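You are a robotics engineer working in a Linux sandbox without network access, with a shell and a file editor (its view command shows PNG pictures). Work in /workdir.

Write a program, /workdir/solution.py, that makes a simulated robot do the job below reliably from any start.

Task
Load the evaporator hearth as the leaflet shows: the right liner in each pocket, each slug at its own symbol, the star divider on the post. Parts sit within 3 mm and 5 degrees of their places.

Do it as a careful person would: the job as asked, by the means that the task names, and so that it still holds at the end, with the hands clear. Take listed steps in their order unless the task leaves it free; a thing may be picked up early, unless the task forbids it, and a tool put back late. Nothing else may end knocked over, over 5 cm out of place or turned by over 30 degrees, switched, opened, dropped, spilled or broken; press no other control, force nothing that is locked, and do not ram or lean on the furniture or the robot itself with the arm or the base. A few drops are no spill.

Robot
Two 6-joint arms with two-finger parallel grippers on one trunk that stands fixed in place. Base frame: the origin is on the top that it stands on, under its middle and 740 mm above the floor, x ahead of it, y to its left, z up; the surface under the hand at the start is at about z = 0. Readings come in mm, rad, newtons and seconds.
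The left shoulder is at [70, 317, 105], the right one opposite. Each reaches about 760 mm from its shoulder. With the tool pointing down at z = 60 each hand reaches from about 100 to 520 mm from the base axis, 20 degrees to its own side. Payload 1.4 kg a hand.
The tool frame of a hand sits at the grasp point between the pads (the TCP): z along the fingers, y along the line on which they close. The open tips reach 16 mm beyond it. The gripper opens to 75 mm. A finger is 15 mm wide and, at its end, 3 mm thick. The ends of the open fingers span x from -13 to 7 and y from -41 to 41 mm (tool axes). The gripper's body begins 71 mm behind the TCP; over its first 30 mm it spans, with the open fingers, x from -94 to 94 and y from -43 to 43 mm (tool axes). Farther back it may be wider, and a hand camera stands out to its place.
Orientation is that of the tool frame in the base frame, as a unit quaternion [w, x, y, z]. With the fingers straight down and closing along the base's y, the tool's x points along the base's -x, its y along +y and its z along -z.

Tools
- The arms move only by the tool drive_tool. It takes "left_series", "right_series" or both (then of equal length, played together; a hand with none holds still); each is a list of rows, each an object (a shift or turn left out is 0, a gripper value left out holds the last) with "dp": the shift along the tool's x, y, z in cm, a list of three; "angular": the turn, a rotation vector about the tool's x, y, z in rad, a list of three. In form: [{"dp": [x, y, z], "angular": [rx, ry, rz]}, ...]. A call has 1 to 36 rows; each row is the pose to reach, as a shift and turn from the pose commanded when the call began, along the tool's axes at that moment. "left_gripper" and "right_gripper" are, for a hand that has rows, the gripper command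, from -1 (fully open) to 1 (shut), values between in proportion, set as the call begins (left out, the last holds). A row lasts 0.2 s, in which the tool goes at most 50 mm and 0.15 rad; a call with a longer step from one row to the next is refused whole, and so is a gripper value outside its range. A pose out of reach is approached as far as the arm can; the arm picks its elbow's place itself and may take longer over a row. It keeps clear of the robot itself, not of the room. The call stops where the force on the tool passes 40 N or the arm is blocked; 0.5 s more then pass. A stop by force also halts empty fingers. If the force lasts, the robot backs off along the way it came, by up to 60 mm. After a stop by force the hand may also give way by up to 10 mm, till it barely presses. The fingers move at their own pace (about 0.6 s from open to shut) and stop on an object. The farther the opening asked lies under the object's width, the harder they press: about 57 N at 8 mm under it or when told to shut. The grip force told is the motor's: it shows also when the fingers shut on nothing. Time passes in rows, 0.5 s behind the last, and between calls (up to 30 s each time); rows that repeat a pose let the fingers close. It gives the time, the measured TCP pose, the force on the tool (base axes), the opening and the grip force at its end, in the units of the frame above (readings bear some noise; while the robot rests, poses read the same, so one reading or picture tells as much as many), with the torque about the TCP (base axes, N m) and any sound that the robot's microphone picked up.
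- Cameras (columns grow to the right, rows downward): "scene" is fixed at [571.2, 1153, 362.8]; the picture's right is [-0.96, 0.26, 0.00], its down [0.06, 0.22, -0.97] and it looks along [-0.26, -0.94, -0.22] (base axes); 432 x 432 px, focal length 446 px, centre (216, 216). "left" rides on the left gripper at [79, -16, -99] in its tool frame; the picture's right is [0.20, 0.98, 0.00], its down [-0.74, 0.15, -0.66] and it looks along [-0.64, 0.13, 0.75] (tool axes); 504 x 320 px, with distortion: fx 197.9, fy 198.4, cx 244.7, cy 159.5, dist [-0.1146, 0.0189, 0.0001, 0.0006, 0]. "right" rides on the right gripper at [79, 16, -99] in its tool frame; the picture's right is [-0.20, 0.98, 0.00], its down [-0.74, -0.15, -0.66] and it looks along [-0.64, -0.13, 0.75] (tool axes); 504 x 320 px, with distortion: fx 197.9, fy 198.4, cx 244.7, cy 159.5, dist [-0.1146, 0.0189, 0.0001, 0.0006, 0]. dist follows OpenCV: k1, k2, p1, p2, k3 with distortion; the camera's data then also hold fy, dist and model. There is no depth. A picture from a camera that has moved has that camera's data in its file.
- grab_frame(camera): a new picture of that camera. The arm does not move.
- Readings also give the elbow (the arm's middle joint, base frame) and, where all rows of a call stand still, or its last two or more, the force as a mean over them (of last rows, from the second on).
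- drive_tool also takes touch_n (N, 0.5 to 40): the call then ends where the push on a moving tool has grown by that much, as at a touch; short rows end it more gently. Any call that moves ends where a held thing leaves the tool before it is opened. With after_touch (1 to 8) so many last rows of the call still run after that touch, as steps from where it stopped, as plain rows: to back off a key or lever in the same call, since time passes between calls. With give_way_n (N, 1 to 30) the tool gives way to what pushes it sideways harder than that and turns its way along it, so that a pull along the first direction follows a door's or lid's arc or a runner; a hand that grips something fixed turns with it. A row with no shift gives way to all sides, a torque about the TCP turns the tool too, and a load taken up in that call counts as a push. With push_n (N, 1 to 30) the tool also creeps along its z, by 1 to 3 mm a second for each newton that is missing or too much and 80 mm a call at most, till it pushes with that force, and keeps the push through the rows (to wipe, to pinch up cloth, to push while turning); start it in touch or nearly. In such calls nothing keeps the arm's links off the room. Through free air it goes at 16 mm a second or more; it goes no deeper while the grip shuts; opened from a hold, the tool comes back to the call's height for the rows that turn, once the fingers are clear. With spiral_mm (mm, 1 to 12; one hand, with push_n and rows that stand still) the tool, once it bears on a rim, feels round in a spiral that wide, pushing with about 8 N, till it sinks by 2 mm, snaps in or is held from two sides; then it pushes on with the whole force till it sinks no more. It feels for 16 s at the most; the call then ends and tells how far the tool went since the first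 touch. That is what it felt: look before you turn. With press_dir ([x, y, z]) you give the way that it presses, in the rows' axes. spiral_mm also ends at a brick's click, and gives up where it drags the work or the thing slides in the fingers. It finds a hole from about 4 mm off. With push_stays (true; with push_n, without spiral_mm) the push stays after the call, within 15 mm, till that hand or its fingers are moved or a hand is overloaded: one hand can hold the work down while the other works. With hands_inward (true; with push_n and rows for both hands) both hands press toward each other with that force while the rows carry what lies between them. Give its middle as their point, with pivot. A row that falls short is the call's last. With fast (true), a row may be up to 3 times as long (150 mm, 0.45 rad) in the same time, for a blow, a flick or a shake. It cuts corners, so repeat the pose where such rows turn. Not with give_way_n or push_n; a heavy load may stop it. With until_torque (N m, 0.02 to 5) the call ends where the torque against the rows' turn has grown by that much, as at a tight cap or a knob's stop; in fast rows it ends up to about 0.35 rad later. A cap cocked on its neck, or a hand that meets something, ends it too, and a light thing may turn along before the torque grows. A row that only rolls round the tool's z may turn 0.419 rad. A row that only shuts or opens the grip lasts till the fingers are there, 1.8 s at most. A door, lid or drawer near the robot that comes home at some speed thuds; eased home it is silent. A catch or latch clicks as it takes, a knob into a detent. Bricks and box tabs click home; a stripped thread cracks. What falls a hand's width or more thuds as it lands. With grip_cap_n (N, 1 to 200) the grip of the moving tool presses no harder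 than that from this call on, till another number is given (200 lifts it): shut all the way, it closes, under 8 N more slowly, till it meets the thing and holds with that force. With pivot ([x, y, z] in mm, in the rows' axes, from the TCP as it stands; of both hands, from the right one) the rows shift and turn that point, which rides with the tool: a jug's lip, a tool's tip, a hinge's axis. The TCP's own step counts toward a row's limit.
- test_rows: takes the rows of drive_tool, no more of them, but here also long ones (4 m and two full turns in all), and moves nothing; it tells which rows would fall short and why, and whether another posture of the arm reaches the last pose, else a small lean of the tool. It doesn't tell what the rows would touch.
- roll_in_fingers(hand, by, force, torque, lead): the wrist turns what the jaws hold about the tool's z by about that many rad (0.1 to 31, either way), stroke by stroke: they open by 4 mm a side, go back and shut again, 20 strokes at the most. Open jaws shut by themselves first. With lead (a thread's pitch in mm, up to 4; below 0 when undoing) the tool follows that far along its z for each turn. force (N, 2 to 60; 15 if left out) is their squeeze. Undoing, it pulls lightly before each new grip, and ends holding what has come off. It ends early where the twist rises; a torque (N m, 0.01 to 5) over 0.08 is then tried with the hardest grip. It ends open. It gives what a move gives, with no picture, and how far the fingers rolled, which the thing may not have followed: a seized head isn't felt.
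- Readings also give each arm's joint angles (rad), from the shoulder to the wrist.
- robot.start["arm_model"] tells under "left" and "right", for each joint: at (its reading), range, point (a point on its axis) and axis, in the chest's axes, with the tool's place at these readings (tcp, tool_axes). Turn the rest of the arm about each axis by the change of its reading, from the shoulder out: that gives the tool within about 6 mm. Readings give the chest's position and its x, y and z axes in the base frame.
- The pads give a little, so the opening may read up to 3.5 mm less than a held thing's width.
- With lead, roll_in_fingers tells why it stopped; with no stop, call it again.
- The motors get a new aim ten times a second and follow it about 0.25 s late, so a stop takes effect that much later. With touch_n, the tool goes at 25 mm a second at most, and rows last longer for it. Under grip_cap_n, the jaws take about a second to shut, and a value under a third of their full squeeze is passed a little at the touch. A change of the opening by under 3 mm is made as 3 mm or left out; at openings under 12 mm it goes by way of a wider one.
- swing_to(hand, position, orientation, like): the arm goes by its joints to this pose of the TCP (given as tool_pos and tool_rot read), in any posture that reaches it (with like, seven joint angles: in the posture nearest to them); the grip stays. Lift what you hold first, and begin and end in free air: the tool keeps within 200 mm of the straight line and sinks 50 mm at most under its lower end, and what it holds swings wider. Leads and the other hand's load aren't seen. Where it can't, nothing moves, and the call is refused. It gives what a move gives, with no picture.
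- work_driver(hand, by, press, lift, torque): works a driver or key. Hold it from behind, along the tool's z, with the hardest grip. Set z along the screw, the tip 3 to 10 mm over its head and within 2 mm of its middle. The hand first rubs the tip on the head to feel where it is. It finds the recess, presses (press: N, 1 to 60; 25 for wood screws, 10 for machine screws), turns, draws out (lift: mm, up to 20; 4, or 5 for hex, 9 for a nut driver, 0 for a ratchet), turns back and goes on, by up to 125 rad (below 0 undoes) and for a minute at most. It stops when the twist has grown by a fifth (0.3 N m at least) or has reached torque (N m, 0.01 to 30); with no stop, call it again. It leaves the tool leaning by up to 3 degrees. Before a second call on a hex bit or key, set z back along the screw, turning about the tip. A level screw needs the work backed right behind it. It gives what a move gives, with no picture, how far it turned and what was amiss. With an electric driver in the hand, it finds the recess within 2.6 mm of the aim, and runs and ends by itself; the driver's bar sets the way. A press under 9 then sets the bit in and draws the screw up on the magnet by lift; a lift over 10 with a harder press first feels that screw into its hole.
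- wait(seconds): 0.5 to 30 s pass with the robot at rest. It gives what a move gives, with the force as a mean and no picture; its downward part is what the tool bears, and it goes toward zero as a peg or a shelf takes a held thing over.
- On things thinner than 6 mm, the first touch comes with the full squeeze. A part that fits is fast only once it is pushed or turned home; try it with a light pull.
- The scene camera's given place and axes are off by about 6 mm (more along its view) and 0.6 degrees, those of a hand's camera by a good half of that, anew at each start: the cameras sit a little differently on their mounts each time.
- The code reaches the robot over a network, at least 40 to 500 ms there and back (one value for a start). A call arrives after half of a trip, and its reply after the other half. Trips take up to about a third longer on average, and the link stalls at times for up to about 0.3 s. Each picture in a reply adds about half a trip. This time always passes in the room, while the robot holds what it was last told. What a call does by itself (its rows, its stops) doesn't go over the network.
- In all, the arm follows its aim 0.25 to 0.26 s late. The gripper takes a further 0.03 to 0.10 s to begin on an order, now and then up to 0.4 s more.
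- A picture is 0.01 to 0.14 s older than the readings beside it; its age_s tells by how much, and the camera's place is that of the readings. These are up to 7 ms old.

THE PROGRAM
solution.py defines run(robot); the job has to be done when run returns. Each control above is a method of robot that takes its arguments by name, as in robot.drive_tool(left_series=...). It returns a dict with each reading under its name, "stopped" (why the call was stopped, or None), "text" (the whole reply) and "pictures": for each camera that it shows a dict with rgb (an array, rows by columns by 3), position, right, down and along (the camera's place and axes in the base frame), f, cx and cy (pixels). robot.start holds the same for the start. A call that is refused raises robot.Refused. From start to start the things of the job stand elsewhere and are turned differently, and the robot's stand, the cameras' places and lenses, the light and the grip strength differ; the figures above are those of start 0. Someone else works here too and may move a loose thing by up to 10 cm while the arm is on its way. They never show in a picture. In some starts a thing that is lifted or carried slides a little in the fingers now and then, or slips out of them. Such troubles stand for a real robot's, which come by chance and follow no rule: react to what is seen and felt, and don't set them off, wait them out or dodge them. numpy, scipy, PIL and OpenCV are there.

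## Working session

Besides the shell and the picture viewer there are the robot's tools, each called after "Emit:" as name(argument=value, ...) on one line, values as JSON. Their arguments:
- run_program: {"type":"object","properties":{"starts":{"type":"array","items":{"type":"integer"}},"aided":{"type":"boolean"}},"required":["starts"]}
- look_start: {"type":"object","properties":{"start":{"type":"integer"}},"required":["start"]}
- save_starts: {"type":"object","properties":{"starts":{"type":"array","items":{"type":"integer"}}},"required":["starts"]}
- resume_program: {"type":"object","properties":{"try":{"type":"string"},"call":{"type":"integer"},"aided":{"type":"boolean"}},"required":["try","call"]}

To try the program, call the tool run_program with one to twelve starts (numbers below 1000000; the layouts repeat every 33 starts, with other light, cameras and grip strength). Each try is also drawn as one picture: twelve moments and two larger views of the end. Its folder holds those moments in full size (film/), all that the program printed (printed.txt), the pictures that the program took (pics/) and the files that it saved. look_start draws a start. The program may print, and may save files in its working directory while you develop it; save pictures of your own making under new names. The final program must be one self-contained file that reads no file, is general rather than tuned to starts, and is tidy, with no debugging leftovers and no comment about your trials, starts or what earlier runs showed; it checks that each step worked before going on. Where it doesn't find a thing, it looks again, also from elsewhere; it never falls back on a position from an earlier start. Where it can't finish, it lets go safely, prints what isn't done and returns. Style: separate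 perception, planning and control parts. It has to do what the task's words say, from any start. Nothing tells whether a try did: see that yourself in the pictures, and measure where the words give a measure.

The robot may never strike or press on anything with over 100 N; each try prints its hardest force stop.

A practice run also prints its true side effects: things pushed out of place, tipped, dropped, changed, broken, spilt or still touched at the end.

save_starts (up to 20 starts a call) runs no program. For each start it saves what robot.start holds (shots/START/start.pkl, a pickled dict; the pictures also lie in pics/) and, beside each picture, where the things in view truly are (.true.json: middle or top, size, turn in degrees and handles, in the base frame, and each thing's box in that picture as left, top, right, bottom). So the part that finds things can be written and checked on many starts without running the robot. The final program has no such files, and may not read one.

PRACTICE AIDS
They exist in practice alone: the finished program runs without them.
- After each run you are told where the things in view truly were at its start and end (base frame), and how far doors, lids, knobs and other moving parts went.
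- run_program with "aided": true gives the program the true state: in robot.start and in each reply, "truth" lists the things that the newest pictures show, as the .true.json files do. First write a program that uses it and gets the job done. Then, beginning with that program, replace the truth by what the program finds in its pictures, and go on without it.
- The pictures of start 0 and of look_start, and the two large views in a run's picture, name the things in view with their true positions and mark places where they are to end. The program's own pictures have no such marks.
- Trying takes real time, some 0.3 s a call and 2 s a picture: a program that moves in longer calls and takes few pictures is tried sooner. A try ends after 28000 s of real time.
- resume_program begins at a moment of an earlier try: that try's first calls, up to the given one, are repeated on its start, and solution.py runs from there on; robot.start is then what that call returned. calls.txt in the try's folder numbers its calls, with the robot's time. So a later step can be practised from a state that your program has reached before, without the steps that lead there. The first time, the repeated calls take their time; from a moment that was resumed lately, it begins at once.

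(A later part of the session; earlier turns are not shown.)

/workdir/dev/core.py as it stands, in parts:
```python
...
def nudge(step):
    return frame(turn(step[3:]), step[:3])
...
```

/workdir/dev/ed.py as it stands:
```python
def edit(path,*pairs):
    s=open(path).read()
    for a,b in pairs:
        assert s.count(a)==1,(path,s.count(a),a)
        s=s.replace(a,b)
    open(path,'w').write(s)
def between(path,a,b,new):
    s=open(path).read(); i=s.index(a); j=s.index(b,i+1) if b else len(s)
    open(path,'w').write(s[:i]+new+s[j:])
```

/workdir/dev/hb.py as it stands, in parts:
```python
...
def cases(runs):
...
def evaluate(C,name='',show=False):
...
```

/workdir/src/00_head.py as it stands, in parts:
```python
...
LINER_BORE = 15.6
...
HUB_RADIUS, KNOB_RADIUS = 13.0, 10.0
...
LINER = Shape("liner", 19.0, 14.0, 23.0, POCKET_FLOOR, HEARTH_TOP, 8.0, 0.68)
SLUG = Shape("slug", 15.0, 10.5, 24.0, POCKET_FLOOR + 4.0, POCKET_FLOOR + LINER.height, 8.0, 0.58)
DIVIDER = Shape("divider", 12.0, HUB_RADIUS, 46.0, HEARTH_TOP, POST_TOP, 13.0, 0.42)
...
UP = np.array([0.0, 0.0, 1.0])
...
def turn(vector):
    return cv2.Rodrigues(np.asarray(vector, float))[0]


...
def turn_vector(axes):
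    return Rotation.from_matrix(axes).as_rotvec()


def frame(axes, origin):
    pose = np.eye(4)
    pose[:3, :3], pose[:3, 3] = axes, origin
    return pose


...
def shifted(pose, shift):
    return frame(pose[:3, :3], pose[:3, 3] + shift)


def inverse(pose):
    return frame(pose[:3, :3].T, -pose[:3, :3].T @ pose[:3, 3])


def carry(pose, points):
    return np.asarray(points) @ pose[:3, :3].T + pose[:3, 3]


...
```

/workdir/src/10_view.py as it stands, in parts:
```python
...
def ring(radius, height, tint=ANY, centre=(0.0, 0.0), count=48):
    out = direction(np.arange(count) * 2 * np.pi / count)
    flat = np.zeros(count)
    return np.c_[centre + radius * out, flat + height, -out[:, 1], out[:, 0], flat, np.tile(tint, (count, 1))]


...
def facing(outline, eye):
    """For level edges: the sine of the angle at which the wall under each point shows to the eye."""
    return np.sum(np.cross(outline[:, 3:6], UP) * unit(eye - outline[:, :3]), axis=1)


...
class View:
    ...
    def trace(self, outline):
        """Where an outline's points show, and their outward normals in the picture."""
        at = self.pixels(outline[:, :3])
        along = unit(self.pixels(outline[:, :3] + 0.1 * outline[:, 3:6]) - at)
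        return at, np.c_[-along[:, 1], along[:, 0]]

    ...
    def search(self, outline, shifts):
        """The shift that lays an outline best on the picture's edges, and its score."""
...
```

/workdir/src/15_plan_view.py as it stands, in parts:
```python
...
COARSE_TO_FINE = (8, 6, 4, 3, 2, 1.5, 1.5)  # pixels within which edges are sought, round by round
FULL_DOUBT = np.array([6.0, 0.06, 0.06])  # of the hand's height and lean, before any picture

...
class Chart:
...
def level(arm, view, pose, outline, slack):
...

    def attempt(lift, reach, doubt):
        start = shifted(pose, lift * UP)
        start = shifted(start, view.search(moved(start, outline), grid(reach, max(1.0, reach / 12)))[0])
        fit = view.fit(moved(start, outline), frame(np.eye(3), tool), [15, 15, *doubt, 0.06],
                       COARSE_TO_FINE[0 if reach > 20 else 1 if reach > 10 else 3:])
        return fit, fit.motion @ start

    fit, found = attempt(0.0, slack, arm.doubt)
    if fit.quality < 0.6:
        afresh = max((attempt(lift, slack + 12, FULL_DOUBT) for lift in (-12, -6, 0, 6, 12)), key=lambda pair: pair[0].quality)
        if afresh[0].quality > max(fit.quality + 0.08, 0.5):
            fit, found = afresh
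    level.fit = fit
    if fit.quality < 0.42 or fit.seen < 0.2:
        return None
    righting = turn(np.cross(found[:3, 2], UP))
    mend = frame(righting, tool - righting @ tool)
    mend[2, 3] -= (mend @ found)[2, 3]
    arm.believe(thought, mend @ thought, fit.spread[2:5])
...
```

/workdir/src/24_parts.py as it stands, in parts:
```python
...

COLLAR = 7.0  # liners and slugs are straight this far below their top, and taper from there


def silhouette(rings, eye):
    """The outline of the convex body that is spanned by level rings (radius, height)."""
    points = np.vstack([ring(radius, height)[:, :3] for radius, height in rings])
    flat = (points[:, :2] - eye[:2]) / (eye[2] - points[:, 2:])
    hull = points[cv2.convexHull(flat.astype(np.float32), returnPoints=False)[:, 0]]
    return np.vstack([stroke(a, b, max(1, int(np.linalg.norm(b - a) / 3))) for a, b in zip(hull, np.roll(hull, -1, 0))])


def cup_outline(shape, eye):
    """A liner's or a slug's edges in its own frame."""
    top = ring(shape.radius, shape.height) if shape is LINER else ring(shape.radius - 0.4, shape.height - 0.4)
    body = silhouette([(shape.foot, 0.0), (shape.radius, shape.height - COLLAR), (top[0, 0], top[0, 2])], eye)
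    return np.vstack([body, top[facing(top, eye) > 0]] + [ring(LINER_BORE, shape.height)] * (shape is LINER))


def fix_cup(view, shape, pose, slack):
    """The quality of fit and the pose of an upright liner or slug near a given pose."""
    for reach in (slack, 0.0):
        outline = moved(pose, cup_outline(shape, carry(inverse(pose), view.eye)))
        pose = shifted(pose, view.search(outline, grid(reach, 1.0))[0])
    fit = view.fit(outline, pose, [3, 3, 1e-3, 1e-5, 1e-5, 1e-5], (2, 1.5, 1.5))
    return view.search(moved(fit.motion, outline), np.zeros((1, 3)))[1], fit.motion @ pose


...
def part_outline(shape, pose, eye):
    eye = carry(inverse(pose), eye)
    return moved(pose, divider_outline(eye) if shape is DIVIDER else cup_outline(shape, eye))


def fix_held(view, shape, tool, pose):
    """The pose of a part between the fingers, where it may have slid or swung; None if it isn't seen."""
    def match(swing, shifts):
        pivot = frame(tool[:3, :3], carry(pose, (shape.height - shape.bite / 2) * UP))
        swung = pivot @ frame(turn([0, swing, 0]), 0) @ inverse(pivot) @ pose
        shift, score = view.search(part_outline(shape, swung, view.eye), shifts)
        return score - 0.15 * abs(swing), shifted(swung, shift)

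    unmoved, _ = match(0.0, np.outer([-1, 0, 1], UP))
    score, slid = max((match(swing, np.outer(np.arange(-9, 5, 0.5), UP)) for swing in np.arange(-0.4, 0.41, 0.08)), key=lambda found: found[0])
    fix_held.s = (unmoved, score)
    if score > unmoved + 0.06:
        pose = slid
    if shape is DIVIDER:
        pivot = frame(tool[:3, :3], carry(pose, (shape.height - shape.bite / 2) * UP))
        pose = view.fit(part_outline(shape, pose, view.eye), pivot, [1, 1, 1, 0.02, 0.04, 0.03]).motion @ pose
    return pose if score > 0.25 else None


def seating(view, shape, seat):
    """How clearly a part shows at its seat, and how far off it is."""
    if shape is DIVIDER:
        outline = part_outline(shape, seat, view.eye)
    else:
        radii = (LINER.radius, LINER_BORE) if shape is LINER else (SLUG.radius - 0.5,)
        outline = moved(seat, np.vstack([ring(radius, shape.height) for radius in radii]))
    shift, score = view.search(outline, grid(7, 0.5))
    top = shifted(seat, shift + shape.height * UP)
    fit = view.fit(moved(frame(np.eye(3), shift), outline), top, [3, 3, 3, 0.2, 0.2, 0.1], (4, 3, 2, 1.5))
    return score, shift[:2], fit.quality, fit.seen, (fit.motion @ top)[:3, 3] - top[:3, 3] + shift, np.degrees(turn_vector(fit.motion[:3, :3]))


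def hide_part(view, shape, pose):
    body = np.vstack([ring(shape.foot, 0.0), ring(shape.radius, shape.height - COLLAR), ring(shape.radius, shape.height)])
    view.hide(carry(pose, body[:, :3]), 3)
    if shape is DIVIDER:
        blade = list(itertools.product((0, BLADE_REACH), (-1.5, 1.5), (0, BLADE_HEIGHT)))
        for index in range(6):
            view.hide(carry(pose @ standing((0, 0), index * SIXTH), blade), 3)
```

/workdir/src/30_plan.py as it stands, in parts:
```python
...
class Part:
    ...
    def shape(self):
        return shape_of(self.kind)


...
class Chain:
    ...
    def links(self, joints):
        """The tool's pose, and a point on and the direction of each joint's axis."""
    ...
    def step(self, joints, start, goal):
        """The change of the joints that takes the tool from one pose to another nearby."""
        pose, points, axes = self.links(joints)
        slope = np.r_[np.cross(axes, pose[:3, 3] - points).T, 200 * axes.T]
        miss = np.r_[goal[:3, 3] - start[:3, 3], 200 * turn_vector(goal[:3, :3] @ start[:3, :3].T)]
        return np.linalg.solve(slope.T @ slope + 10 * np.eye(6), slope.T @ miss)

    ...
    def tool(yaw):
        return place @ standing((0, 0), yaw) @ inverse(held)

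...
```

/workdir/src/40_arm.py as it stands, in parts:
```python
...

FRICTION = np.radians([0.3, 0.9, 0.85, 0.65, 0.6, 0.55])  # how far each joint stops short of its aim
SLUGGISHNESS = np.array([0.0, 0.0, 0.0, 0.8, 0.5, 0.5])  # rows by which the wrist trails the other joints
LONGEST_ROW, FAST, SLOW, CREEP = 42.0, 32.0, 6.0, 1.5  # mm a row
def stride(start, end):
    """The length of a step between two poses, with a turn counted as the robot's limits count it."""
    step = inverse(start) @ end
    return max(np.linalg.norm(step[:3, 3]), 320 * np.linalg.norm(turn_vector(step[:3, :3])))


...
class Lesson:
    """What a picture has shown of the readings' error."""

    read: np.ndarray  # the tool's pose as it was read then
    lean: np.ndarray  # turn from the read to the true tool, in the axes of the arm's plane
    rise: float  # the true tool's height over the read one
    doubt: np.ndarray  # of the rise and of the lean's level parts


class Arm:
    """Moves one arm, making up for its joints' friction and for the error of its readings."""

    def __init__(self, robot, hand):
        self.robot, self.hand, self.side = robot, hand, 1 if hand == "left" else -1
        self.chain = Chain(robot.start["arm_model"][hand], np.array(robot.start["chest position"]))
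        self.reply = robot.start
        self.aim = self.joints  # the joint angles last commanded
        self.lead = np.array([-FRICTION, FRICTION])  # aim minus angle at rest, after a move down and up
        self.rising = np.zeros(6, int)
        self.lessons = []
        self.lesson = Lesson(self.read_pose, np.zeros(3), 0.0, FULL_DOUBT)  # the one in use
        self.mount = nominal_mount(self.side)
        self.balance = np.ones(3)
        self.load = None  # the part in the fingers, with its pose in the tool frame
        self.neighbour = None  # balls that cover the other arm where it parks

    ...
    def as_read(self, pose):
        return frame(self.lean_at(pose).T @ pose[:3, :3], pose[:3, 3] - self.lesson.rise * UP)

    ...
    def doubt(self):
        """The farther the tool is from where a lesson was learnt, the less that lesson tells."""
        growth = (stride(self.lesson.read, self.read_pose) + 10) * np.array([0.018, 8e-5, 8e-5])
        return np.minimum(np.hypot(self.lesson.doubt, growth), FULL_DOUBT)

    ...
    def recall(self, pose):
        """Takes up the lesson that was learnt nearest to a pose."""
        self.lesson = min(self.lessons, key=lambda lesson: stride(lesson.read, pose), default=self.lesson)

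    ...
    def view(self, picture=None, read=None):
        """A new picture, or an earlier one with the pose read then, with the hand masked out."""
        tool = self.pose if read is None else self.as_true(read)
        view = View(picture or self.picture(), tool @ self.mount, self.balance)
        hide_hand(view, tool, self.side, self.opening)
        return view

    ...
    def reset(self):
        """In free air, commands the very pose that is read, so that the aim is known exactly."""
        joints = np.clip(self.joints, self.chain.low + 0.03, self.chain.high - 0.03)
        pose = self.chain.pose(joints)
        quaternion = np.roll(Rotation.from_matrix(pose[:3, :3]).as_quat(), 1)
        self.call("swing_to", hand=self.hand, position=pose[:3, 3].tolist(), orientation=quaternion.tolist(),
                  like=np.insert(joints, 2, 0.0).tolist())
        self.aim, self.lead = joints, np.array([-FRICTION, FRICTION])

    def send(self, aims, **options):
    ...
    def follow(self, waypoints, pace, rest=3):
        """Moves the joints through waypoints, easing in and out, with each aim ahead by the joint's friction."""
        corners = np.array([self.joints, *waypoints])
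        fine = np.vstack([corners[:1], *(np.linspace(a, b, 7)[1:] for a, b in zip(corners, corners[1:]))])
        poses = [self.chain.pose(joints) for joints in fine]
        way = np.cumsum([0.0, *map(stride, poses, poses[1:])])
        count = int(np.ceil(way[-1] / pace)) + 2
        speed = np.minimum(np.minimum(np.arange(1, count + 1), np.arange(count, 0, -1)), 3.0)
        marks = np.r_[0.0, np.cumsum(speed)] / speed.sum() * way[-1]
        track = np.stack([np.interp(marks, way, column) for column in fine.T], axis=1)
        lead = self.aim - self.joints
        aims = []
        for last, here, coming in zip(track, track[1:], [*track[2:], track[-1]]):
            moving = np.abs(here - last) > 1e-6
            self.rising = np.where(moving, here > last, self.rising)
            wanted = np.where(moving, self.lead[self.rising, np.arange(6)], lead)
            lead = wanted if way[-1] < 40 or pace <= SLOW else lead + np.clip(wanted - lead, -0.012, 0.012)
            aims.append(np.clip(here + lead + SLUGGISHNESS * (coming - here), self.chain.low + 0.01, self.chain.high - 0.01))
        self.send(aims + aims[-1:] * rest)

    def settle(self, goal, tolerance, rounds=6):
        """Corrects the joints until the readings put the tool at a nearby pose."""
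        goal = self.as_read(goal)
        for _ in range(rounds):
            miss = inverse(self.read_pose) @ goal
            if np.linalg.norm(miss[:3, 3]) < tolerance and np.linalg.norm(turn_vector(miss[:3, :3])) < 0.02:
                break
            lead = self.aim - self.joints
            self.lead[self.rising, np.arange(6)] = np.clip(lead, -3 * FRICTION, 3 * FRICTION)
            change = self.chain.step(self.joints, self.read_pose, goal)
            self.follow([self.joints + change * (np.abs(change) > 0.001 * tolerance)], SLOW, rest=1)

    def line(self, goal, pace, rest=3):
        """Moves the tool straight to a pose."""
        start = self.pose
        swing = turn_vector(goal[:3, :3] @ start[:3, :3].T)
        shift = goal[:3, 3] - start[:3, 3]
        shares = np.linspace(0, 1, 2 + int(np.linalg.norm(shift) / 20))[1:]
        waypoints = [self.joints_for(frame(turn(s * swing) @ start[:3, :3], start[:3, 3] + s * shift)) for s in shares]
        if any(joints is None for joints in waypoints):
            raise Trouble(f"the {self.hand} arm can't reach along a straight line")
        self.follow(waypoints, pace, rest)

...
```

```bash
cd /workdir && cat src/60_job.py dev/trace.py dev/lib.py dev/ed.py dev/o.sh dev/v.py dev/s.py dev/h.py
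```

```text
# ======================================================================================
# Control: handling
# ======================================================================================

GRIP_FORCE = 30.0
ATTEMPTS = 8


class Handler(Scout):
    """Picks parts up and sets them down with one arm, steered by its camera."""

    def pick(self, part, grasp):
        arm, shape = self.arm, part.shape

        def goal(height):
            return shifted(part.pose @ grasp, height * UP)

        self.travel(goal(HOVER))
        arm.grip(2 * shape.radius + GAPE, 1)
        self.locate(part, 20.0)
        if apart(arm.pose, goal(0.0)) > 25:
            raise Trouble(f"the {part.kind} stands elsewhere than thought")
        arm.line(goal(shape.bite + 9), SLOW)
        self.locate(part, 6.0)
        arm.settle(goal(shape.bite + 9), 3.0)
        arm.line(goal(0.0), SLOW, 1)
        if arm.pose[2, 3] > goal(6.5)[2, 3]:
            self.bench.forget(part)
            raise Trouble(f"the fingers don't get down round the {part.kind}")
        arm.settle(goal(0.0), 1.5, 4)
        arm.grip(0.0, 6, grip_cap_n=GRIP_FORCE)
        if not arm.holds(shape):
            self.bench.forget(part)
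            raise Trouble(f"the fingers closed to {arm.opening:.0f} mm on the {part.kind}")
        self.locate(part, 6.0)
        self.bench.loose.remove(part)
        arm.load = Part(part.kind, inverse(arm.pose) @ part.pose)
        arm.line(shifted(arm.pose, 30 * UP), 2 * SLOW, 0)

    def place(self, seat):
        arm, bench, kind, shape = self.arm, self.bench, self.arm.load.kind, self.arm.load.shape
        yaw, _ = plan_release(arm, bench, shape, arm.load.pose, bench.pose_of(seat))
        if yaw is None:
            raise Trouble(f"the {kind} can't be set down as it is held")

        def goal(height):
            return bench.pose_of(seat) @ standing((0, 0), yaw, height) @ inverse(arm.load.pose)

        self.travel(goal(HOVER))
        self.locate_seat(seat, 20.0)
        above = seat.depth + 4
        arm.line(goal(above), SLOW)
        for tolerance in (1.3, 1.6, 2.0, 2.5):
            self.locate_seat(seat, 6.0)
            if apart(arm.pose @ arm.load.pose, bench.pose_of(seat)) < tolerance:
                break
            arm.settle(goal(above), 0.8, 4)
        else:
            raise Trouble(f"the {kind} doesn't come to rest over its place")
        tips = carry(goal(0.0), [[7, 0, 16], [-8, 0, 16]])[:, 2].min()
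        drop = max(1.0, seat.pose[2, 3] + seat.depth + 1.0 - tips)
        arm.line(goal(drop), CREEP if shape is DIVIDER else 2 * CREEP)
        P("    release", kind, ((arm.pose @ arm.load.pose) - bench.pose_of(seat))[:3, 3].round(1), round(drop, 1))
        arm.view()
        if arm.pose[2, 3] > goal(drop + 4.5)[2, 3]:
            raise Trouble(f"the {kind} doesn't go down into its place")
        arm.load = None
        arm.grip(2 * shape.radius + 10)
        self.lift(arm.pose[2, 3] + 35)

    def lift(self, height):
        """Raises the hand straight up, and goes on where it is stopped."""
        for _ in range(3):
            if self.arm.pose[2, 3] < height - 8:
                with contextlib.suppress(Trouble):
                    self.arm.line(shifted(self.arm.pose, min(height - self.arm.pose[2, 3], 40) * UP), SLOW)

    def back_off(self):
        """After a trouble: lets go of what isn't truly held and rises into free air."""
        arm = self.arm
        if arm.load and not arm.holds(arm.load.shape):
            self.bench.hints[arm.load.shape] = arm.pose[:2, 3]
            arm.load = None
        if not arm.load:
            arm.grip(arm.opening + 10)
        self.lift(TRAVEL_HEIGHT)
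        arm.reset()


class Job:
    """Works through the leaflet with the left arm; the right one fetches what stands too far from it."""

    def __init__(self, robot):
        self.bench = Bench()
        arms = Arm(robot, "left"), Arm(robot, "right")
        for arm, other in (arms, arms[::-1]):
            arm.neighbour = np.vstack(other.chain.balls(other.joints_for(parking_pose(other)), FULL_OPENING))
        self.left, self.right = (Handler(arm, self.bench) for arm in arms)
        self.active = self.right

    def use(self, handler):
        """Only one arm is away from its parking place at a time."""
        if handler is not self.active:
            self.active.park()
            self.active = handler
        return handler

    def relay(self, part):
        """Moves a part to a free spot in a tray, where the left hand gets a good grasp of it."""
        bench = self.bench
        options = []
        for handler, tray in itertools.product((self.right, self.left), set(TRAY_SIZES) & set(bench.holders)):
            seat = plan_rest(self.left.arm, bench, part, tray)
            if seat is not None and apart(bench.pose_of(seat), part.pose) > 30:
                grasp, cost = plan_grasp(handler.arm, bench, part, bench.pose_of(seat))
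                options.append((cost, (handler, seat)))
        choice, _ = cheapest(options, lambda _: 0.0)
        if choice is None:
            raise Trouble(f"neither hand can bring the {part.kind} nearer")
        handler, seat = choice
        self.use(handler)
        if not handler.arm.lessons:
            handler.survey()
        if not handler.fix(handler.look_at(bench.pose_of(seat)[:3, 3], 290), seat.holder, 45.0):
            del bench.holders[seat.holder]
            raise Trouble(f"the {seat.holder} tray isn't where it was")
        handler.scan(part.shape, part.pose[:2, 3], 260, 0.0)
        part = handler.find(part.kind)
        grasp, _ = plan_grasp(handler.arm, bench, part, bench.pose_of(seat))
        if grasp is None:
            raise Trouble(f"the {part.kind} is out of reach")
        handler.pick(part, grasp)
        self.put_aside(seat)

    def put_aside(self, seat):
        kind = self.active.arm.load.kind
        self.active.place(seat)
        self.bench.hints[shape_of(kind)] = self.bench.pose_of(seat)[:2, 3]

    def load(self, kind, place):
        bench, left, seat = self.bench, self.left, final_seat(kind, place)
        if self.right.arm.load:
            self.put_aside(plan_rest(left.arm, bench, self.right.arm.load, "slug"))
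        if bench.hearth is None:
            self.use(left).survey()
        if not left.arm.load:
            part = self.use(left).find(kind)
            grasp, _ = plan_grasp(left.arm, bench, part, bench.pose_of(seat), part.shape.steepest)
            if grasp is None:
                self.relay(part)
                return
            left.pick(part, grasp)
        left.place(seat)
        bench.loaded.append((kind, place))
        view = left.arm.view()
        left.fix(view, "hearth", 6.0)
        P("    seating", kind, *(np.round(x, 2) for x in seating(view, shape_of(kind), bench.pose_of(seat))))

    def run(self):
        for handler in (self.left, self.right):
            handler.arm.reset()
        for step in LEAFLET_STEPS:
            for _ in range(ATTEMPTS):
                try:
                    self.load(*step)
                except Trouble as trouble:
                    print(trouble)
                    self.active.back_off()
                if step in self.bench.loaded:
                    break
            else:
                print("Not done:", step)
                return
        self.active.park()


def run(robot):
    Job(robot).run()


# ---- dev tracing
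import pickle as _pk, time as _tm, traceback as _tb
_run = run
def run(robot):
    np.set_printoptions(precision=1, suppress=True, linewidth=220)
    out = open('out.txt', 'w'); LOG = []; G = globals(); cur = {}
    def P(*a): print(*a, file=out, flush=True)
    G['P'] = P
    def flush():
        if 'im' in cur: cv2.imwrite(f"v{cur['n']:03d}.jpg", cur.pop('im')[:480], [1, 88])
    _view = Arm.view
    def view(self, picture=None, read=None):
        if picture is not None: return _view(self, picture, read)
        flush(); r = self.robot.grab_frame(camera=self.hand); p = r['pictures'][self.hand]; v = _view(self, p)
        tag = '/'.join(f.name for f in _tb.extract_stack()[-3:-1]); b = cur['job'].bench
        LOG.append(dict(tag=tag, hand=self.hand, pic=p, read=self.read_pose, opening=self.opening, truth=r.get('truth'), lean=self.lesson.lean, rise=self.lesson.rise, joints=self.joints, doubt=self.doubt,
                        mount=self.mount, balance=self.balance, load=self.load and (self.load.kind, self.load.pose), holders=dict(b.holders), leaflet=b.leaflet,
                        loose=[(q.kind, q.pose) for q in b.loose], loaded=list(b.loaded)))
        cur.update(v=v, n=len(LOG) - 1, im=cv2.resize(np.ascontiguousarray(np.asarray(p['rgb'])[..., ::-1]), None, fx=2, fy=2, interpolation=cv2.INTER_CUBIC))
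        cv2.putText(cur['im'], f"{cur['n']} {tag}", (150, 20), 0, .6, (0, 255, 255), 1, cv2.LINE_AA)
        P(f"v{cur['n']} t{self.reply['time']:.0f} {tag}", self.pose[:3, 3], f"tilt {np.degrees(np.arctan2(-self.pose[2,0],-self.pose[2,2])):.0f} roll {np.degrees(roll_of(self,self.pose)):.0f} open {self.opening:.1f} F", self.reading('force'))
        return v
    Arm.view = view
    _fit = View.fit
    def fit(self, outline, *a, **k):
        f = _fit(self, outline, *a, **k); cur['fit'] = f
        if self is cur.get('v') and 'im' in cur and f.quality > .3 and (len(a) < 3 or a[2][-1] < 2):
            for p in (self.pixels(moved(f.motion, outline)[:, :3]) + .5) * 2 - .5: cv2.circle(cur['im'], tuple(np.round(np.clip(p, -9999, 9999) * 16).astype(int).tolist()), 8, (0, 255, 0), -1, cv2.LINE_AA, 4)
        return f
    View.fit = fit
    def wrap_(name, show):
        f = G[name]
        def g(*a, **k):
            t = _tm.process_time(); r = f(*a, **k); s = show(r, *a); t = _tm.process_time() - t
            if s or t > 2: P('   ', name, s, f'[{t:.1f}s]' if t > 1 else '')
            return r
        G[name] = g
    def d6(m): return np.r_[m[:3, 3], np.degrees(turn_vector(m[:3, :3]))]
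    wrap_('level', lambda r, arm, v, p, *a: f"q{G['level'].fit.quality:.2f} s{G['level'].fit.seen:.2f} " + ('None' if r is None else f"d{r[:2,3]-p[:2,3]} lean{np.degrees(arm.lesson.lean[:2])} rise {arm.lesson.rise:.1f}"))
    wrap_('fix_held', lambda r, v, sh, tool, p, *a: f"q{fix_held.s[0]:.2f}/{fix_held.s[1]:.2f} " + ('None' if r is None else '' if r is p else f"top{carry(inverse(tool)@r,sh.height*UP)} was{carry(inverse(tool)@p,sh.height*UP)} rot{np.degrees(tool[:3,:3].T@turn_vector(r[:3,:3]@p[:3,:3].T))}"))
    wrap_('plan_grasp', lambda r, *a: '' if r[0] is not None else 'None'); wrap_('plan_path', lambda r, *a: '' if r is not None else 'None')
    _call = Arm.call
    def call(self, control, **k):
        try: _call(self, control, **k)
        finally:
            reply = self.reply
            if reply['stopped'] or 'short' in reply['text'] or reply.get('sound'): P('   !!', reply['time'], self.pose[:3, 3], self.opening, [l for l in reply['text'].splitlines() if not l.startswith(('left_', 'right_', 'chest', 'time'))])
    Arm.call = call
    MOVES = []; _follow = Arm.follow
    def follow(self, waypoints, pace, rest=3, **k):
        a = (self.joints, self.aim); _follow(self, waypoints, pace, rest, **k)
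        MOVES.append(dict(hand=self.hand, start=a[0], aim0=a[1], want=waypoints[-1], aim=self.aim, got=self.joints, pace=pace, rest=rest, rising=self.rising, way=np.array(waypoints), n=len(LOG)))
    Arm.follow = follow
    _init = Job.__init__
    def init(self, robot): _init(self, robot); cur['job'] = self
    Job.__init__ = init
    _ti = Trouble.__init__
    def ti(self, *a): _ti(self, *a); P('   TROUBLE', *a)
    Trouble.__init__ = ti
    try: _run(robot)
    except Exception: _tb.print_exc(limit=-3); P(_tb.format_exc())
    flush(); _pk.dump(dict(start=dict(robot.start), log=LOG, moves=MOVES), open('log.pkl', 'wb'))
import glob,pickle,json,sys,time
exec(''.join(open(f).read() for f in sorted(glob.glob('/workdir/src/*.py'))))
np.set_printoptions(precision=2,suppress=True,linewidth=200)
sys.path.insert(0,'/workdir/dev')
from mont import mont
class FakeRobot:
    class Refused(Exception): pass
    def __init__(s,start): s.start=start
def start(i): return pickle.load(open(f'/workdir/shots/{i}/start.pkl','rb'))
def truth(i):
    t={}
    for f in glob.glob(f'/workdir/shots/{i}/pics/*.true.json'):
        j=json.load(open(f))
        for x in (j if isinstance(j,list) else j.get('things',j.get('truth'))): t[x['name']]=x
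    return t
def load(run):
    d=pickle.load(open(f'/workdir/runs/{run}/log.pkl','rb'))
    L=Arm(FakeRobot(d['start']),'left'); L.mount=find_mount(d['start']['pictures']['left'],1,75)
    L.balance=find_balance([e['pic'] for e in d['log'][:3]])
    return d,L
def at(arm,e):
    q=np.roll(Rotation.from_matrix(e['read'][:3,:3]).as_quat(),1)
    arm.reply=dict(arm.reply); arm.reply.update({f'{arm.hand}_tool_pos':e['read'][:3,3],f'{arm.hand}_tool_rot':q,f'{arm.hand}_opening':e['opening'],'stopped':None,'text':''})
    if 'joints' in e: arm.reply[f'{arm.hand}_joint angles']=np.insert(e['joints'],2,0)
def img(v): return np.ascontiguousarray((np.clip(v,0,1)*255).astype(np.uint8)[...,::-1])
def sheet(ims,out,cols):
    h=max(i.shape[0] for i in ims); w=max(i.shape[1] for i in ims); rows=(len(ims)+cols-1)//cols
    S=np.zeros((rows*h,cols*w,3),np.uint8)
    for k,i in enumerate(ims):
        if i.ndim==2: i=np.dstack([i]*3)
        S[k//cols*h:k//cols*h+i.shape[0],k%cols*w:k%cols*w+i.shape[1]]=i
    cv2.imwrite(out,S)
def text(im,s,xy=(2,11),c=(0,255,255)): cv2.putText(im,str(s),(int(xy[0]),int(xy[1])),0,.38,c,1,cv2.LINE_AA); return im
RUNS=[p.split('/')[-2] for p in sorted(glob.glob('/workdir/runs/009*/log.pkl')+glob.glob('/workdir/runs/010*/log.pkl'))]
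def draw(v,outs,k=1,im=None,c=(0,255,0)):
    if im is None: im=cv2.resize(img(v.rgb),None,fx=k,fy=k,interpolation=cv2.INTER_CUBIC)
    for p in (v.pixels(outs[:,:3])+.5)*k-.5: cv2.circle(im,tuple(np.round(p*16).astype(int).tolist()),8,c,-1,cv2.LINE_AA,4)
    return im
def calib(r):
    d,L=load(r); res=[]
    for e in d['log'][:3]:
        at(L,e); v=L.view(e['pic']); res.append(spot_hearth(v,(300,200),420))
    k=int(np.argmax([s for s,p in res])); H=res[k][1]; e=d['log'][k]; at(L,e); v=L.view(e['pic'])
    H=fix_hearth(L,v,H,reaches=COARSE_TO_FINE)
    T={}
    for e in [d['start']]+d['log'][:5]+[e for e in d['log'] if e['tag']=='slug']:
        for x in e['truth']: T.setdefault(x['name']+str(x['centre']) if 'liner' in x['name'][3:] else x['name'],x)
    return d,L,H,T
def tp(x): return standing(x['centre'],np.radians(x['yaw']),x['foot_top_z'][0])
NAMES={'gold':'Au','titanium':'Ti','germanium':'Ge','aluminium':'Al','copper':'Cu','silica':'SiO2','graphite':'graphite','alumina':'alumina','molybdenum':'molybdenum','star':'divider'}
def truths(i):
    t={}
    for f in glob.glob(f'/workdir/shots/{i}/pics/*.true.json'):
        j=json.load(open(f))
        for x in (j if isinstance(j,list) else j.get('things',j.get('truth'))): t[x['name']+str(x['centre'])]=x
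    return list(t.values())
def true_bench(i):
    b=Bench(); b.holders['hearth']=standing((303,135),np.radians(135)) if i in (8,11,17,26) else standing((269,245),np.pi) if i==6 else standing((220,300),np.pi) if i==19 else standing((368,198),np.radians(135))
    for x in truths(i):
        n=x['name'].split()[0]
        if n=='leaflet': b.leaflet=tp(x)
        if n in NAMES: b.loose.append(Part(NAMES[n],tp(x)))
        if x['name'].endswith('tray'): b.holders[n]=tp(x)
    return b
def log(run): return pickle.load(open(f'/workdir/runs/{run}/log.pkl','rb'))
def restore(d,n):
    e=d['log'][n]; J=Job(FakeRobot(d['start'])); A=getattr(J,e['hand']).arm; at(A,e)
    A.mount,A.balance=e['mount'],e['balance']; A.lesson=Lesson(e['read'],e['lean'],e['rise'],e['doubt'])
    A.load=e['load'] and Part(*e['load']); b=J.bench; b.holders=dict(e['holders']) if 'holders' in e else dict(e['trays'],hearth=e['hearth']); b.leaflet=e['leaflet']; b.loose=[Part(*x) for x in e['loose']]; b.loaded=list(e['loaded'])
    return J,A,A.view(e['pic']),e
def tpart(e,kind,near):
    c=[x for x in e['truth'] if NAMES.get(x['name'].split()[0])==kind]
    return min(c,key=lambda x:np.linalg.norm(np.array(x['centre'])-near)) if c else None
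def edit(path,*pairs):
    s=open(path).read()
    for a,b in pairs:
        assert s.count(a)==1,(path,s.count(a),a)
        s=s.replace(a,b)
    open(path,'w').write(s)
def between(path,a,b,new):
    s=open(path).read(); i=s.index(a); j=s.index(b,i+1) if b else len(s)
    open(path,'w').write(s[:i]+new+s[j:])
#!/bin/bash
# compact log: dev/o.sh run from to
awk -v a=$2 -v b=$3 '/^v[0-9]/{n=substr($1,2)+0; if(n>=a&&n<=b)printf "\n"} n>=a&&n<=b{printf "%s |",$0}' /workdir/runs/$1/out.txt | sed -E 's/ +/ /g; s/\[ /[/g; s/locate_target/lt/; s/lean\[[^]]*\]//g' | cut -c1-${4:-330}; echo
import sys,cv2,numpy as np
# dev/v.py run n n n ... [full]
run=sys.argv[1]; full='full' in sys.argv; ims=[]
for a in sys.argv[2:]:
    if a=='full': continue
    if '_' in a: run=a; continue
    im=cv2.imread(f'/workdir/runs/{run}/v{int(a):03d}.jpg')
    im=cv2.resize(im,(504,240),interpolation=cv2.INTER_AREA) if full else im[60:400,230:734].copy()
    cv2.putText(im,run[-3:]+' '+a,(4,14),0,.5,(0,255,255),1,cv2.LINE_AA); ims.append(im)
c=min(3,len(ims))
while len(ims)%c: ims.append(ims[0]*0)
cv2.imwrite('/workdir/view/a.png',np.vstack([np.hstack(ims[i:i+c]) for i in range(0,len(ims),c)]))
# dev/s.py RUNPREFIX : summary of odd lines
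import sys,glob,re
for f in sorted(glob.glob(f'/workdir/runs/{sys.argv[1]}*/out.txt')):
    v='';out=[]
    for l in open(f):
        if re.match(r'v\d',l): v=l.split()[0]
        m=re.match(r'\s+level q([\d.]+)',l)
        if 'TROUBLE' in l or 'ODD' in l or '!!' in l or 'Error' in l or (m and float(m[1])<.55) or re.search(r'\[\d\d+\.\ds\]',l) or (' was[' in l and float(re.search(r'/([\d.]+)',l)[1])>float(re.search(r'q([\d.]+)',l)[1])+.05): out.append(v+' '+re.sub(' +',' ',l.strip())[:200])
    print(f.split('/')[-2],v,*out[:int(sys.argv[2]) if len(sys.argv)>2 else 6],sep='\n   ' if out else ' ')
# dev/h.py RUN a b : believed vs true pose of the held part, relative to its seat (radial, tangential, up)
exec(open('/workdir/dev/lib.py').read())
def true_hearth(d):
    h=d['log'][-1].get('holders',d['log'][-1])['hearth']
    c=[standing((368,198),np.radians(135)),standing((297.2,127.1),np.radians(135)),standing((220,300),np.pi),standing((269,245),np.pi)]
    return min(c,key=lambda x:apart(x,h))
def held(d,n):
    e=d['log'][n]
    if not e['load']: return None
    nx=d['log'][min(n+1,len(d['log'])-1)]; e2=dict(e)
    if 'locate_seat' in e['tag']: e2.update({k:nx[k] for k in ('lean','rise','holders')}); e2['load']=nx['load'] or e['load']
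    J,A,v,_=restore(dict(start=d['start'],log=[e2]),0); kind=A.load.kind; sh=A.load.shape
    step=[s for s in LEAFLET_STEPS if s not in e['loaded']][0]; seat=final_seat(*step)
    T=carry(true_hearth(d)@seat.pose,sh.height/2*UP); S=carry(J.bench.pose_of(seat),sh.height/2*UP)
    b=carry(A.pose@A.load.pose,sh.height/2*UP); t=tpart(e,kind,b)
    if t is None: return None
    R=turn_z(-A.chain.bearing(S))
    return kind,R@(b-S),R@(np.array(t['centre'])-T),t['foot_top_z'][1]-t['foot_top_z'][0]-sh.height,np.degrees(tilt_of(A.pose@A.load.pose))
if __name__=='__main__':
    d=log(sys.argv[1])
    for n in range(int(sys.argv[2]),int(sys.argv[3])+1):
        r=held(d,n)
        if r: print(n,r[0],'bel',r[1].round(1),'true',r[2].round(1),'extra height',r[3],'bel tilt',r[4].round(0))
```

```bash
cd /workdir && cat dev/fr.py dev/hb.py dev/p1.py dev/bias.py; ls runs | tail -30; dev/o.sh 016_start59 66 73
```

```text
exec(open('/workdir/dev/lib.py').read())
from scipy.optimize import least_squares
D=np.degrees
for hand in ('left','right'):
  R=[]
  for ri,run in enumerate(sys.argv[1:]):
    d=log(run); A=Arm(FakeRobot(d['start']),hand)
    for m in d['moves']:
        if m['pace']!=6 or m['hand']!=hand or m['aim'] is None or m['aim0'] is None: continue
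        reach=np.linalg.norm(A.chain.links(m['got'])[1][3,:2]-A.chain.foot)/100-3
        R.append([D(m['want']-m['start']),D(m['got']-m['start']),D(m['aim']-m['start']),D(m['aim0']-m['start']),reach*np.ones(6)])
  R=np.array(R)
  for j in range(6):
    w,g,a,p,reach=R[R[:,0,j]!=0][:,:,j].T; s=np.sign(w)
    def f(x):
        m=s*(x[0]+x[1]*reach)+x[2]; e=np.exp(-abs(w)/0.9)
        lead=m+e*np.where(p*s>0,x[3]*(p-m),-x[4]*m)
        return g-s*np.maximum(s*(a-lead),0)
    r=least_squares(f,[.5,0,0,.5,0],loss='soft_l1',f_scale=.2); print(hand,j,len(w),r.x,'sd',(1.48*np.median(abs(r.fun))).round(2),'was',(1.48*np.median(abs(g-w))).round(2))
__name__='x'; exec(open('/workdir/dev/h.py').read())
def cases(runs):
    C=[]
    for run in runs:
        d=log(run); L=d['log']
        for n,e in enumerate(L[:-2]):
            if e['tag']=='pick/locate' and L[n+1]['load'] and e['hand']=='left' and L[n+1]['load'][0]!='divider':
                J,A,v,_=restore(d,n); p=min(J.bench.loose,key=lambda p:apart(p.pose,A.pose))
                J.left.fix(v,J.bench.holder_near(p.pose[:3,3]),6.0); later=[]; m=n+1
                while m<len(L)-1 and 'locate_seat' in L[m]['tag']:
                    e2=dict(L[m]); e2.update({k:L[m+1][k] for k in ('lean','rise','holders')})
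                    J2,A2,v2,_=restore(dict(start=d['start'],log=[e2]),0)
                    seat=final_seat(*[s for s in LEAFLET_STEPS if s not in e2['loaded']][0]); sh=p.shape
                    S=carry(J2.bench.pose_of(seat),sh.height/2*UP); t=tpart(e2,p.kind,carry(A2.pose@A2.load.pose,12*UP))
                    if t: later.append((v2,A2.pose,np.array(t['centre'])-carry(true_hearth(d)@seat.pose,sh.height/2*UP)+S,turn_z(-A2.chain.bearing(S)-roll_of(A2,A2.pose)),m))
                    m+=1
                if later: C.append((run,n,p,v,A.pose,later))
    return C
def evaluate(C,name='',show=False):
    E={LINER:[],SLUG:[]}
    for run,n,p,v,tool,later in C:
        held=inverse(tool)@fix_cup(v,p.shape,p.pose,3.0)[1]; es=[]; sl=[]
        for v2,tool2,T,R,m in later:
            pose=fix_held(v2,p.shape,tool2,tool2@held)
            if pose is None: print('none',run,m); continue
            sl.append(round((pose-tool2@held)[2,3],1))
            held=inverse(tool2)@pose; es.append(R@(T-carry(pose,p.shape.height/2*UP)))
        E[p.shape].append(np.mean(es[1:] or es,0))
        if show and (np.abs(sl).max()>0 or abs(E[p.shape][-1][0]-.5)>1.6): print(run[-5:],n,p.kind,np.array(sl),E[p.shape][-1].round(1))
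    print(name,*(f'{sh.name} {np.mean(e,0)} ± {np.std(e,0)}' for sh,e in E.items() if e))
exec(open('/workdir/dev/lib.py').read())
def desc(A,b,part,seat):
    t=time.time(); g=plan_grasp(A,b,part,seat)
    if g is None: return None,'None %.0fs'%(time.time()-t)
    pose=part.pose@g; c=max(crowding(A,b,A.joints_for(p),2*part.shape.radius+GAPE,part) for p in (pose,shifted(pose,HOVER*UP)))
    yaw,rc=plan_release(A,b,part.shape,inverse(g),seat)
    return (c,rc,np.degrees(np.arctan2(-pose[2,0],-pose[2,2]))),'t%.0f r%.0f c%.2f rc%.1f'%(np.degrees(np.arctan2(-pose[2,0],-pose[2,2])),np.degrees(roll_of(A,pose)),c,rc)+(' %.0fs'%(time.time()-t) if time.time()-t>2 else '')
for i in map(int,sys.argv[1:]):
    b=true_bench(i); J=Job(FakeRobot(start(i))); out=[]
    for kind,place in LEAFLET_STEPS:
        ps=[p for p in b.loose if p.kind==kind]
        if not ps: continue
        part=min(ps,key=lambda p:np.linalg.norm(p.pose[:2,3]-J.left.chain.foot))
        r,s=desc(J.left,b,part,b.pose_of(final_seat(kind,place)))
        if kind=='divider' and (r is None or r[2]>24) and 'slug' in b.holders: s+=' R '+desc(J.right,b,part,shifted(b.holders['slug'],4*UP))[1]
        if r is None or r[0]>.45 or r[1]>.8 or r[2]>(24 if kind=='divider' else 34): out.append(f'{kind[:4]}>{place} {s}')
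        b.loose.remove(part)
    if out: print(i,' | '.join(out),flush=True)
__name__='x'; exec(open('/workdir/dev/h.py').read())
for run in sorted(sum((glob.glob(f'/workdir/runs/{a}*') for a in sys.argv[1:]),[])):
    run=run.split('/')[-1]; d=log(run); E={}
    for n,e in enumerate(d['log']):
        if 'locate_seat' in e['tag'] and e['hand']=='left' and e['truth']:
            r=held(d,n)
            if r and r[1][2]<33 and np.linalg.norm(r[1][:2])<20: E.setdefault(len(e['loaded']),[]).append(r[2]-r[1])
    E={k:np.mean(v,0) for k,v in E.items()}
    print(run[4:],*(nm+' '+' '.join('%+.1f'%E[k][a]+(' ;' if k in (5,11) else '') for k in sorted(E)) for a,nm in ((0,'rad'),(2,'\n      up'))),'tan %.1f±%.1f'%(np.mean([v[1] for v in E.values()]),np.std([v[1] for v in E.values()])))
007_start3
007_start36
007_start69
008_start0
009_start0
010_start39
010_start41
010_start43
010_start45
010_start52
010_start55
010_start58
010_start59
010_start63
010_start64
011_start3
012_start3
012_start52
012_start55
012_start58
013_start3
013_start52
013_start55
013_start58
014_start58
015_start58
016_start44
016_start52
016_start58
016_start59

v66 t363 pick/locate [191.5 -105. 50.1] tilt 6 roll 1 open 50.4 F [3.7 -10.8 1.8] | level q0.83 s0.61 d[-0.8 -1.4]  rise -9.0 | cup 0.79 [-0.3 0.1] |
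v67 t372 pick/locate [189.4 -105.2 35.1] tilt 6 roll 1 open 29.7 F [-2.6 6.3 -0.7] | level q0.80 s0.58 d[0.7 0.9]  rise -8.5 | cup 0.7 [-0.3 -0.5] |
v68 t378 place/locate_seat [261.3 173.4 120.5] tilt 6 roll -6 open 29.7 F [2.9 -4. -1.4] | fix_held q0.61/0.62 | level q0.74 s0.76 d[1.3 -1.3]  rise 0.1 |
v69 t381 place/locate_seat [263.6 171. 96.6] tilt 5 roll -6 open 29.7 F [-1.1 0.4 -0.4] | fix_held q0.60/0.69 top[-1.9 -0.1 5.8] was[-1.4 -0.1 7.8] rot[0. 4.6 0. ] | level q0.79 s0.71 d[0.2 -1.1]  rise -0.1 |
v70 t385 place/locate_seat [263.8 171.7 97.6] tilt 11 roll -6 open 29.7 F [3.7 -4. -1.2] | fix_held q0.65/0.65 | level q0.75 s0.75 d[0.1 -0.1]  rise 0.4 | release Au [-4.3 3.3 9.1] 7.6 |
v71 t388 load/place [259.4 174.5 83.6] tilt 9 roll -6 open 29.7 F [-1.2 -1.6 5.1] |
v72 t394 run/load [265.4 171.4 120.4] tilt 12 roll -6 open 39.6 F [-0.2 -1.4 -4.3] | level q0.76 s0.84 d[-0. -0.2]  rise 0.7 | seating Au 0.52 [-2. 2.] 0.59 1.0 [-3.9 3.8 0.7] [2.8 4.2 -0. ] |
v73 t399 pick/locate [141.6 -65.7 81.9] tilt 7 roll 0 open 49.7 F [0.3 0.8 0.7] | level q0.81 s0.86 d[4.4 0.9]  rise -7.7 | cup 0.78 [-1.7 0.9] |
```

```bash
cd /workdir && cat > /tmp/e.py <<'EOF'
import sys; sys.path.insert(0,'dev')
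from ed import *
edit('src/40_arm.py',
('''FRICTION = np.radians([0.3, 0.9, 0.85, 0.65, 0.6, 0.55])  # how far each joint stops short of its aim
''','''FRICTION = np.radians([0.39, 1.05, 0.69, 0.45, 0.55, 0.47])  # how far each joint stops short of its aim
FRICTION_GROWTH = np.radians([0.03, 0.31, -0.08, -0.06, 0.0, 0.0])  # for each 100 mm of reach beyond 300
DROOP = np.radians([0.03, 0.2, 0.15, 0.06, 0.0, 0.0])
MEMORY = np.array([0.54, 0.61, 0.9, 0.9, 0.3, 0.45])  # share of an unusual lag that lasts into a short move onward
SLACK = np.array([0.69, 0.17, -0.1, -0.3, 0.3, 0.0])  # share of the friction that a short move back doesn't meet
'''),
('''        self.lead = np.array([-FRICTION, FRICTION])  # aim minus angle at rest, after a move down and up
        self.rising = np.zeros(6, int)
''',''),
('''        self.aim, self.lead = joints, np.array([-FRICTION, FRICTION])
''','''        self.aim = joints
'''),
('''    def follow(self, waypoints''','''    def lead_for(self, lead, move, joints):
        """How far the aim has to be ahead of the joints at the end of a move that began with a given lead."""
        reach = np.linalg.norm(self.chain.links(joints)[1][3, :2] - self.chain.foot)
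        sliding = np.sign(move) * (FRICTION + FRICTION_GROWTH * (reach / 100 - 3)) - DROOP
        starting = np.where(lead * move > 0, MEMORY * (lead - sliding), -SLACK * sliding)
        return np.where(np.abs(move) > 1e-6, sliding + starting * np.exp(-np.abs(move) / 0.016), lead)

    def follow(self, waypoints'''),
('''        lead = self.aim - self.joints
        aims = []
''','''        lead = first_lead = self.aim - self.joints
        move = np.zeros(6)  # of each joint since it last turned back
        aims = []
'''),
('''            moving = np.abs(here - last) > 1e-6
            self.rising = np.where(moving, here > last, self.rising)
            wanted = np.where(moving, self.lead[self.rising, np.arange(6)], lead)
''','''            back = move * (here - last) < 0
            first_lead, move = np.where(back, lead, first_lead), np.where(back, 0.0, move) + here - last
            wanted = self.lead_for(first_lead, move, here)
'''),
('''        growth = (stride(self.lesson.read, self.read_pose) + 10) * np.array([0.018, 8e-5, 8e-5])
''','''        growth = (self.lesson.distance(self.read_pose) + 10) * np.array([0.03, 1e-4, 1e-4])
'''),
('''key=lambda lesson: stride(lesson.read, pose), default''','''key=lambda lesson: lesson.distance(pose), default'''),
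('''    doubt: np.ndarray  # of the rise and of the lean's level parts
''','''    doubt: np.ndarray  # of the rise and of the lean's level parts

    def distance(self, pose):
        """The error changes less with the tool's height than with its place over the bench."""
        return stride(self.read, shifted(pose, 0.6 * (self.read[2, 3] - pose[2, 3]) * UP))
'''))
between('src/40_arm.py','    def settle(','    def line(','''    def nudge(self, goal):
        """Moves the tool toward a nearby pose; joints that would barely turn are left alone."""
        change = self.chain.step(self.joints, self.read_pose, self.as_read(goal))
        self.follow([self.joints + change * (np.abs(change) > 0.0008)], SLOW, rest=1)

    def settle(self, goal, tolerance):
        """Corrects the joints until the readings put the tool at a nearby pose."""
        for _ in range(4):
            miss = inverse(self.pose) @ goal
            if np.linalg.norm(miss[:3, 3]) < tolerance and np.linalg.norm(turn_vector(miss[:3, :3])) < 0.02:
                break
            self.nudge(goal)

''')
edit('src/15_plan_view.py',('FULL_DOUBT = np.array([6.0,','FULL_DOUBT = np.array([8.0,'),
('''    fit, found = attempt(0.0, slack, arm.doubt)
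    if fit.quality < 0.6:
        afresh = max((attempt(lift, slack + 12, FULL_DOUBT) for lift in (-12, -6, 0, 6, 12)), key=lambda pair: pair[0].quality)
''','''    def best_attempt(reach, doubt):
        lifts = [lift for lift in (0, -5, 5, -10, 10, -15, 15) if abs(lift) < 2.5 * doubt[0]]
        return max((attempt(lift, reach, doubt) for lift in lifts), key=lambda pair: pair[0].quality)

    fit, found = best_attempt(slack, arm.doubt)
    if fit.quality < 0.65:
        afresh = best_attempt(slack + 12, FULL_DOUBT)
'''))
between('src/24_parts.py','def cup_outline(','def fix_cup(','''def cup_outline(shape, eye):
    """A liner's or a slug's edges in its own frame."""
    profile = PROFILES[shape]
    top = ring(*profile[2])
    return np.vstack([silhouette(profile, eye), top[facing(top, eye) > 0]] + [ring(LINER_BORE, shape.height)] * (shape is LINER))


''')
edit('src/24_parts.py',('''COLLAR = 7.0  # liners and slugs are straight this far below their top, and taper from there
''','''PROFILES = {  # (radius, height) from the foot up
    LINER: ((14.0, 0.0), (19.0, 16.0), (19.0, 23.0)),
    SLUG: ((10.8, 0.0), (14.8, 16.0), (14.8, 23.0), (13.8, 24.0)),
}
'''),
('''    body = np.vstack([ring(shape.foot, 0.0), ring(shape.radius, shape.height - COLLAR), ring(shape.radius, shape.height)])
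''','''    body = np.vstack([ring(*section) for section in PROFILES[shape]])
'''),
('''    SLUG: ((10.8, 0.0), (14.8, 16.0), (14.8, 23.0), (13.8, 24.0)),
''','''    SLUG: ((10.8, 0.0), (14.8, 16.0), (14.8, 23.0), (13.8, 24.0)),
    DIVIDER: ((HUB_RADIUS, 0.0), (DIVIDER.radius, DIVIDER.height)),
'''))
between('src/24_parts.py','def fix_held(','def seating(','''def fix_held(view, shape, tool, pose):
    """The pose of a part between the fingers, where it may have slid or swung; None if it isn't seen."""
    def pivot(pose):
        return frame(tool[:3, :3], carry(pose, (shape.height - shape.bite / 2) * UP))

    def match(swing, slides):
        swung = pivot(gripped) @ frame(turn([0, swing, 0]), 0) @ inverse(pivot(gripped)) @ gripped
        shift, score = view.search(part_outline(shape, swung, view.eye), np.outer(slides, UP))
        return score - 0.15 * abs(swing), shifted(swung, shift)

    gripped = pose
    score, _ = match(0.0, [-0.5, 0.0, 0.5])
    fix_held.s = [score]
    for margin, swings in ((0.04, [0.0]), (0.1, np.arange(-0.48, 0.49, 0.06))):
        other = max((match(swing, np.arange(-9, 5, 0.25)) for swing in swings), key=lambda found: found[0])
        fix_held.s.append(other[0])
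        if other[0] > score + margin:
            score, pose = other
    if shape is DIVIDER:
        pose = view.fit(part_outline(shape, pose, view.eye), pivot(pose), [1, 1, 1, 0.02, 0.04, 0.03]).motion @ pose
    return pose if score > 0.25 else None


''')
edit('dev/trace.py',('''q{fix_held.s[0]:.2f}/{fix_held.s[1]:.2f} "''','''q{fix_held.s[0]:.2f}/{fix_held.s[1]:.2f}/{fix_held.s[2]:.2f} "'''),(' rising=self.rising,',''))
EOF
python3 /tmp/e.py && cat > /tmp/t.py <<'EOF'
exec(open('/workdir/dev/hb.py').read())
C=cases(['016_start44','016_start52','016_start58','016_start59'])
evaluate(C,'new',True)
EOF
time python3 /tmp/t.py
```

```text
art44 12 graphite [ 0.  -3.7  0. ] [ 2.   0.9 -1.4]
art44 55 Ge [1.2 0.  0. ] [-2.7  0.2  2. ]
art52 6 graphite [ 0. -5.  0.] [ 0.8 -0.   0.4]
art52 48 molybdenum [0.  1.5 0. ] [ 0.8  0.5 -1.6]
art52 82 Al [-2.3  0. ] [-2.  -0.9  1.1]
art58 11 graphite [0. 0. 0. 0.] [-1.4  0.3  1.4]
art58 36 molybdenum [-1.2  0.   0. ] [ 0.1 -0.   0.9]
art58 66 Au [0. 0. 0.] [ 2.6 -0.1 -1.5]
art59 4 graphite [0.  0.  1.2] [ 0.9  0.7 -1.5]
art59 20 graphite [-3.3  0.   0.   0. ] [ 1.7 -0.5 -1.2]
art59 67 Au [0. 0. 0.] [ 2.1  0.  -0.7]
new liner [ 0.49  0.12 -0.49] ± [0.82 0.38 0.77] slug [ 0.47 -0.04 -0.58] ± [1.16 0.58 0.85]
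real	0m10.593s
user	0m9.658s
sys	0m1.061s
```

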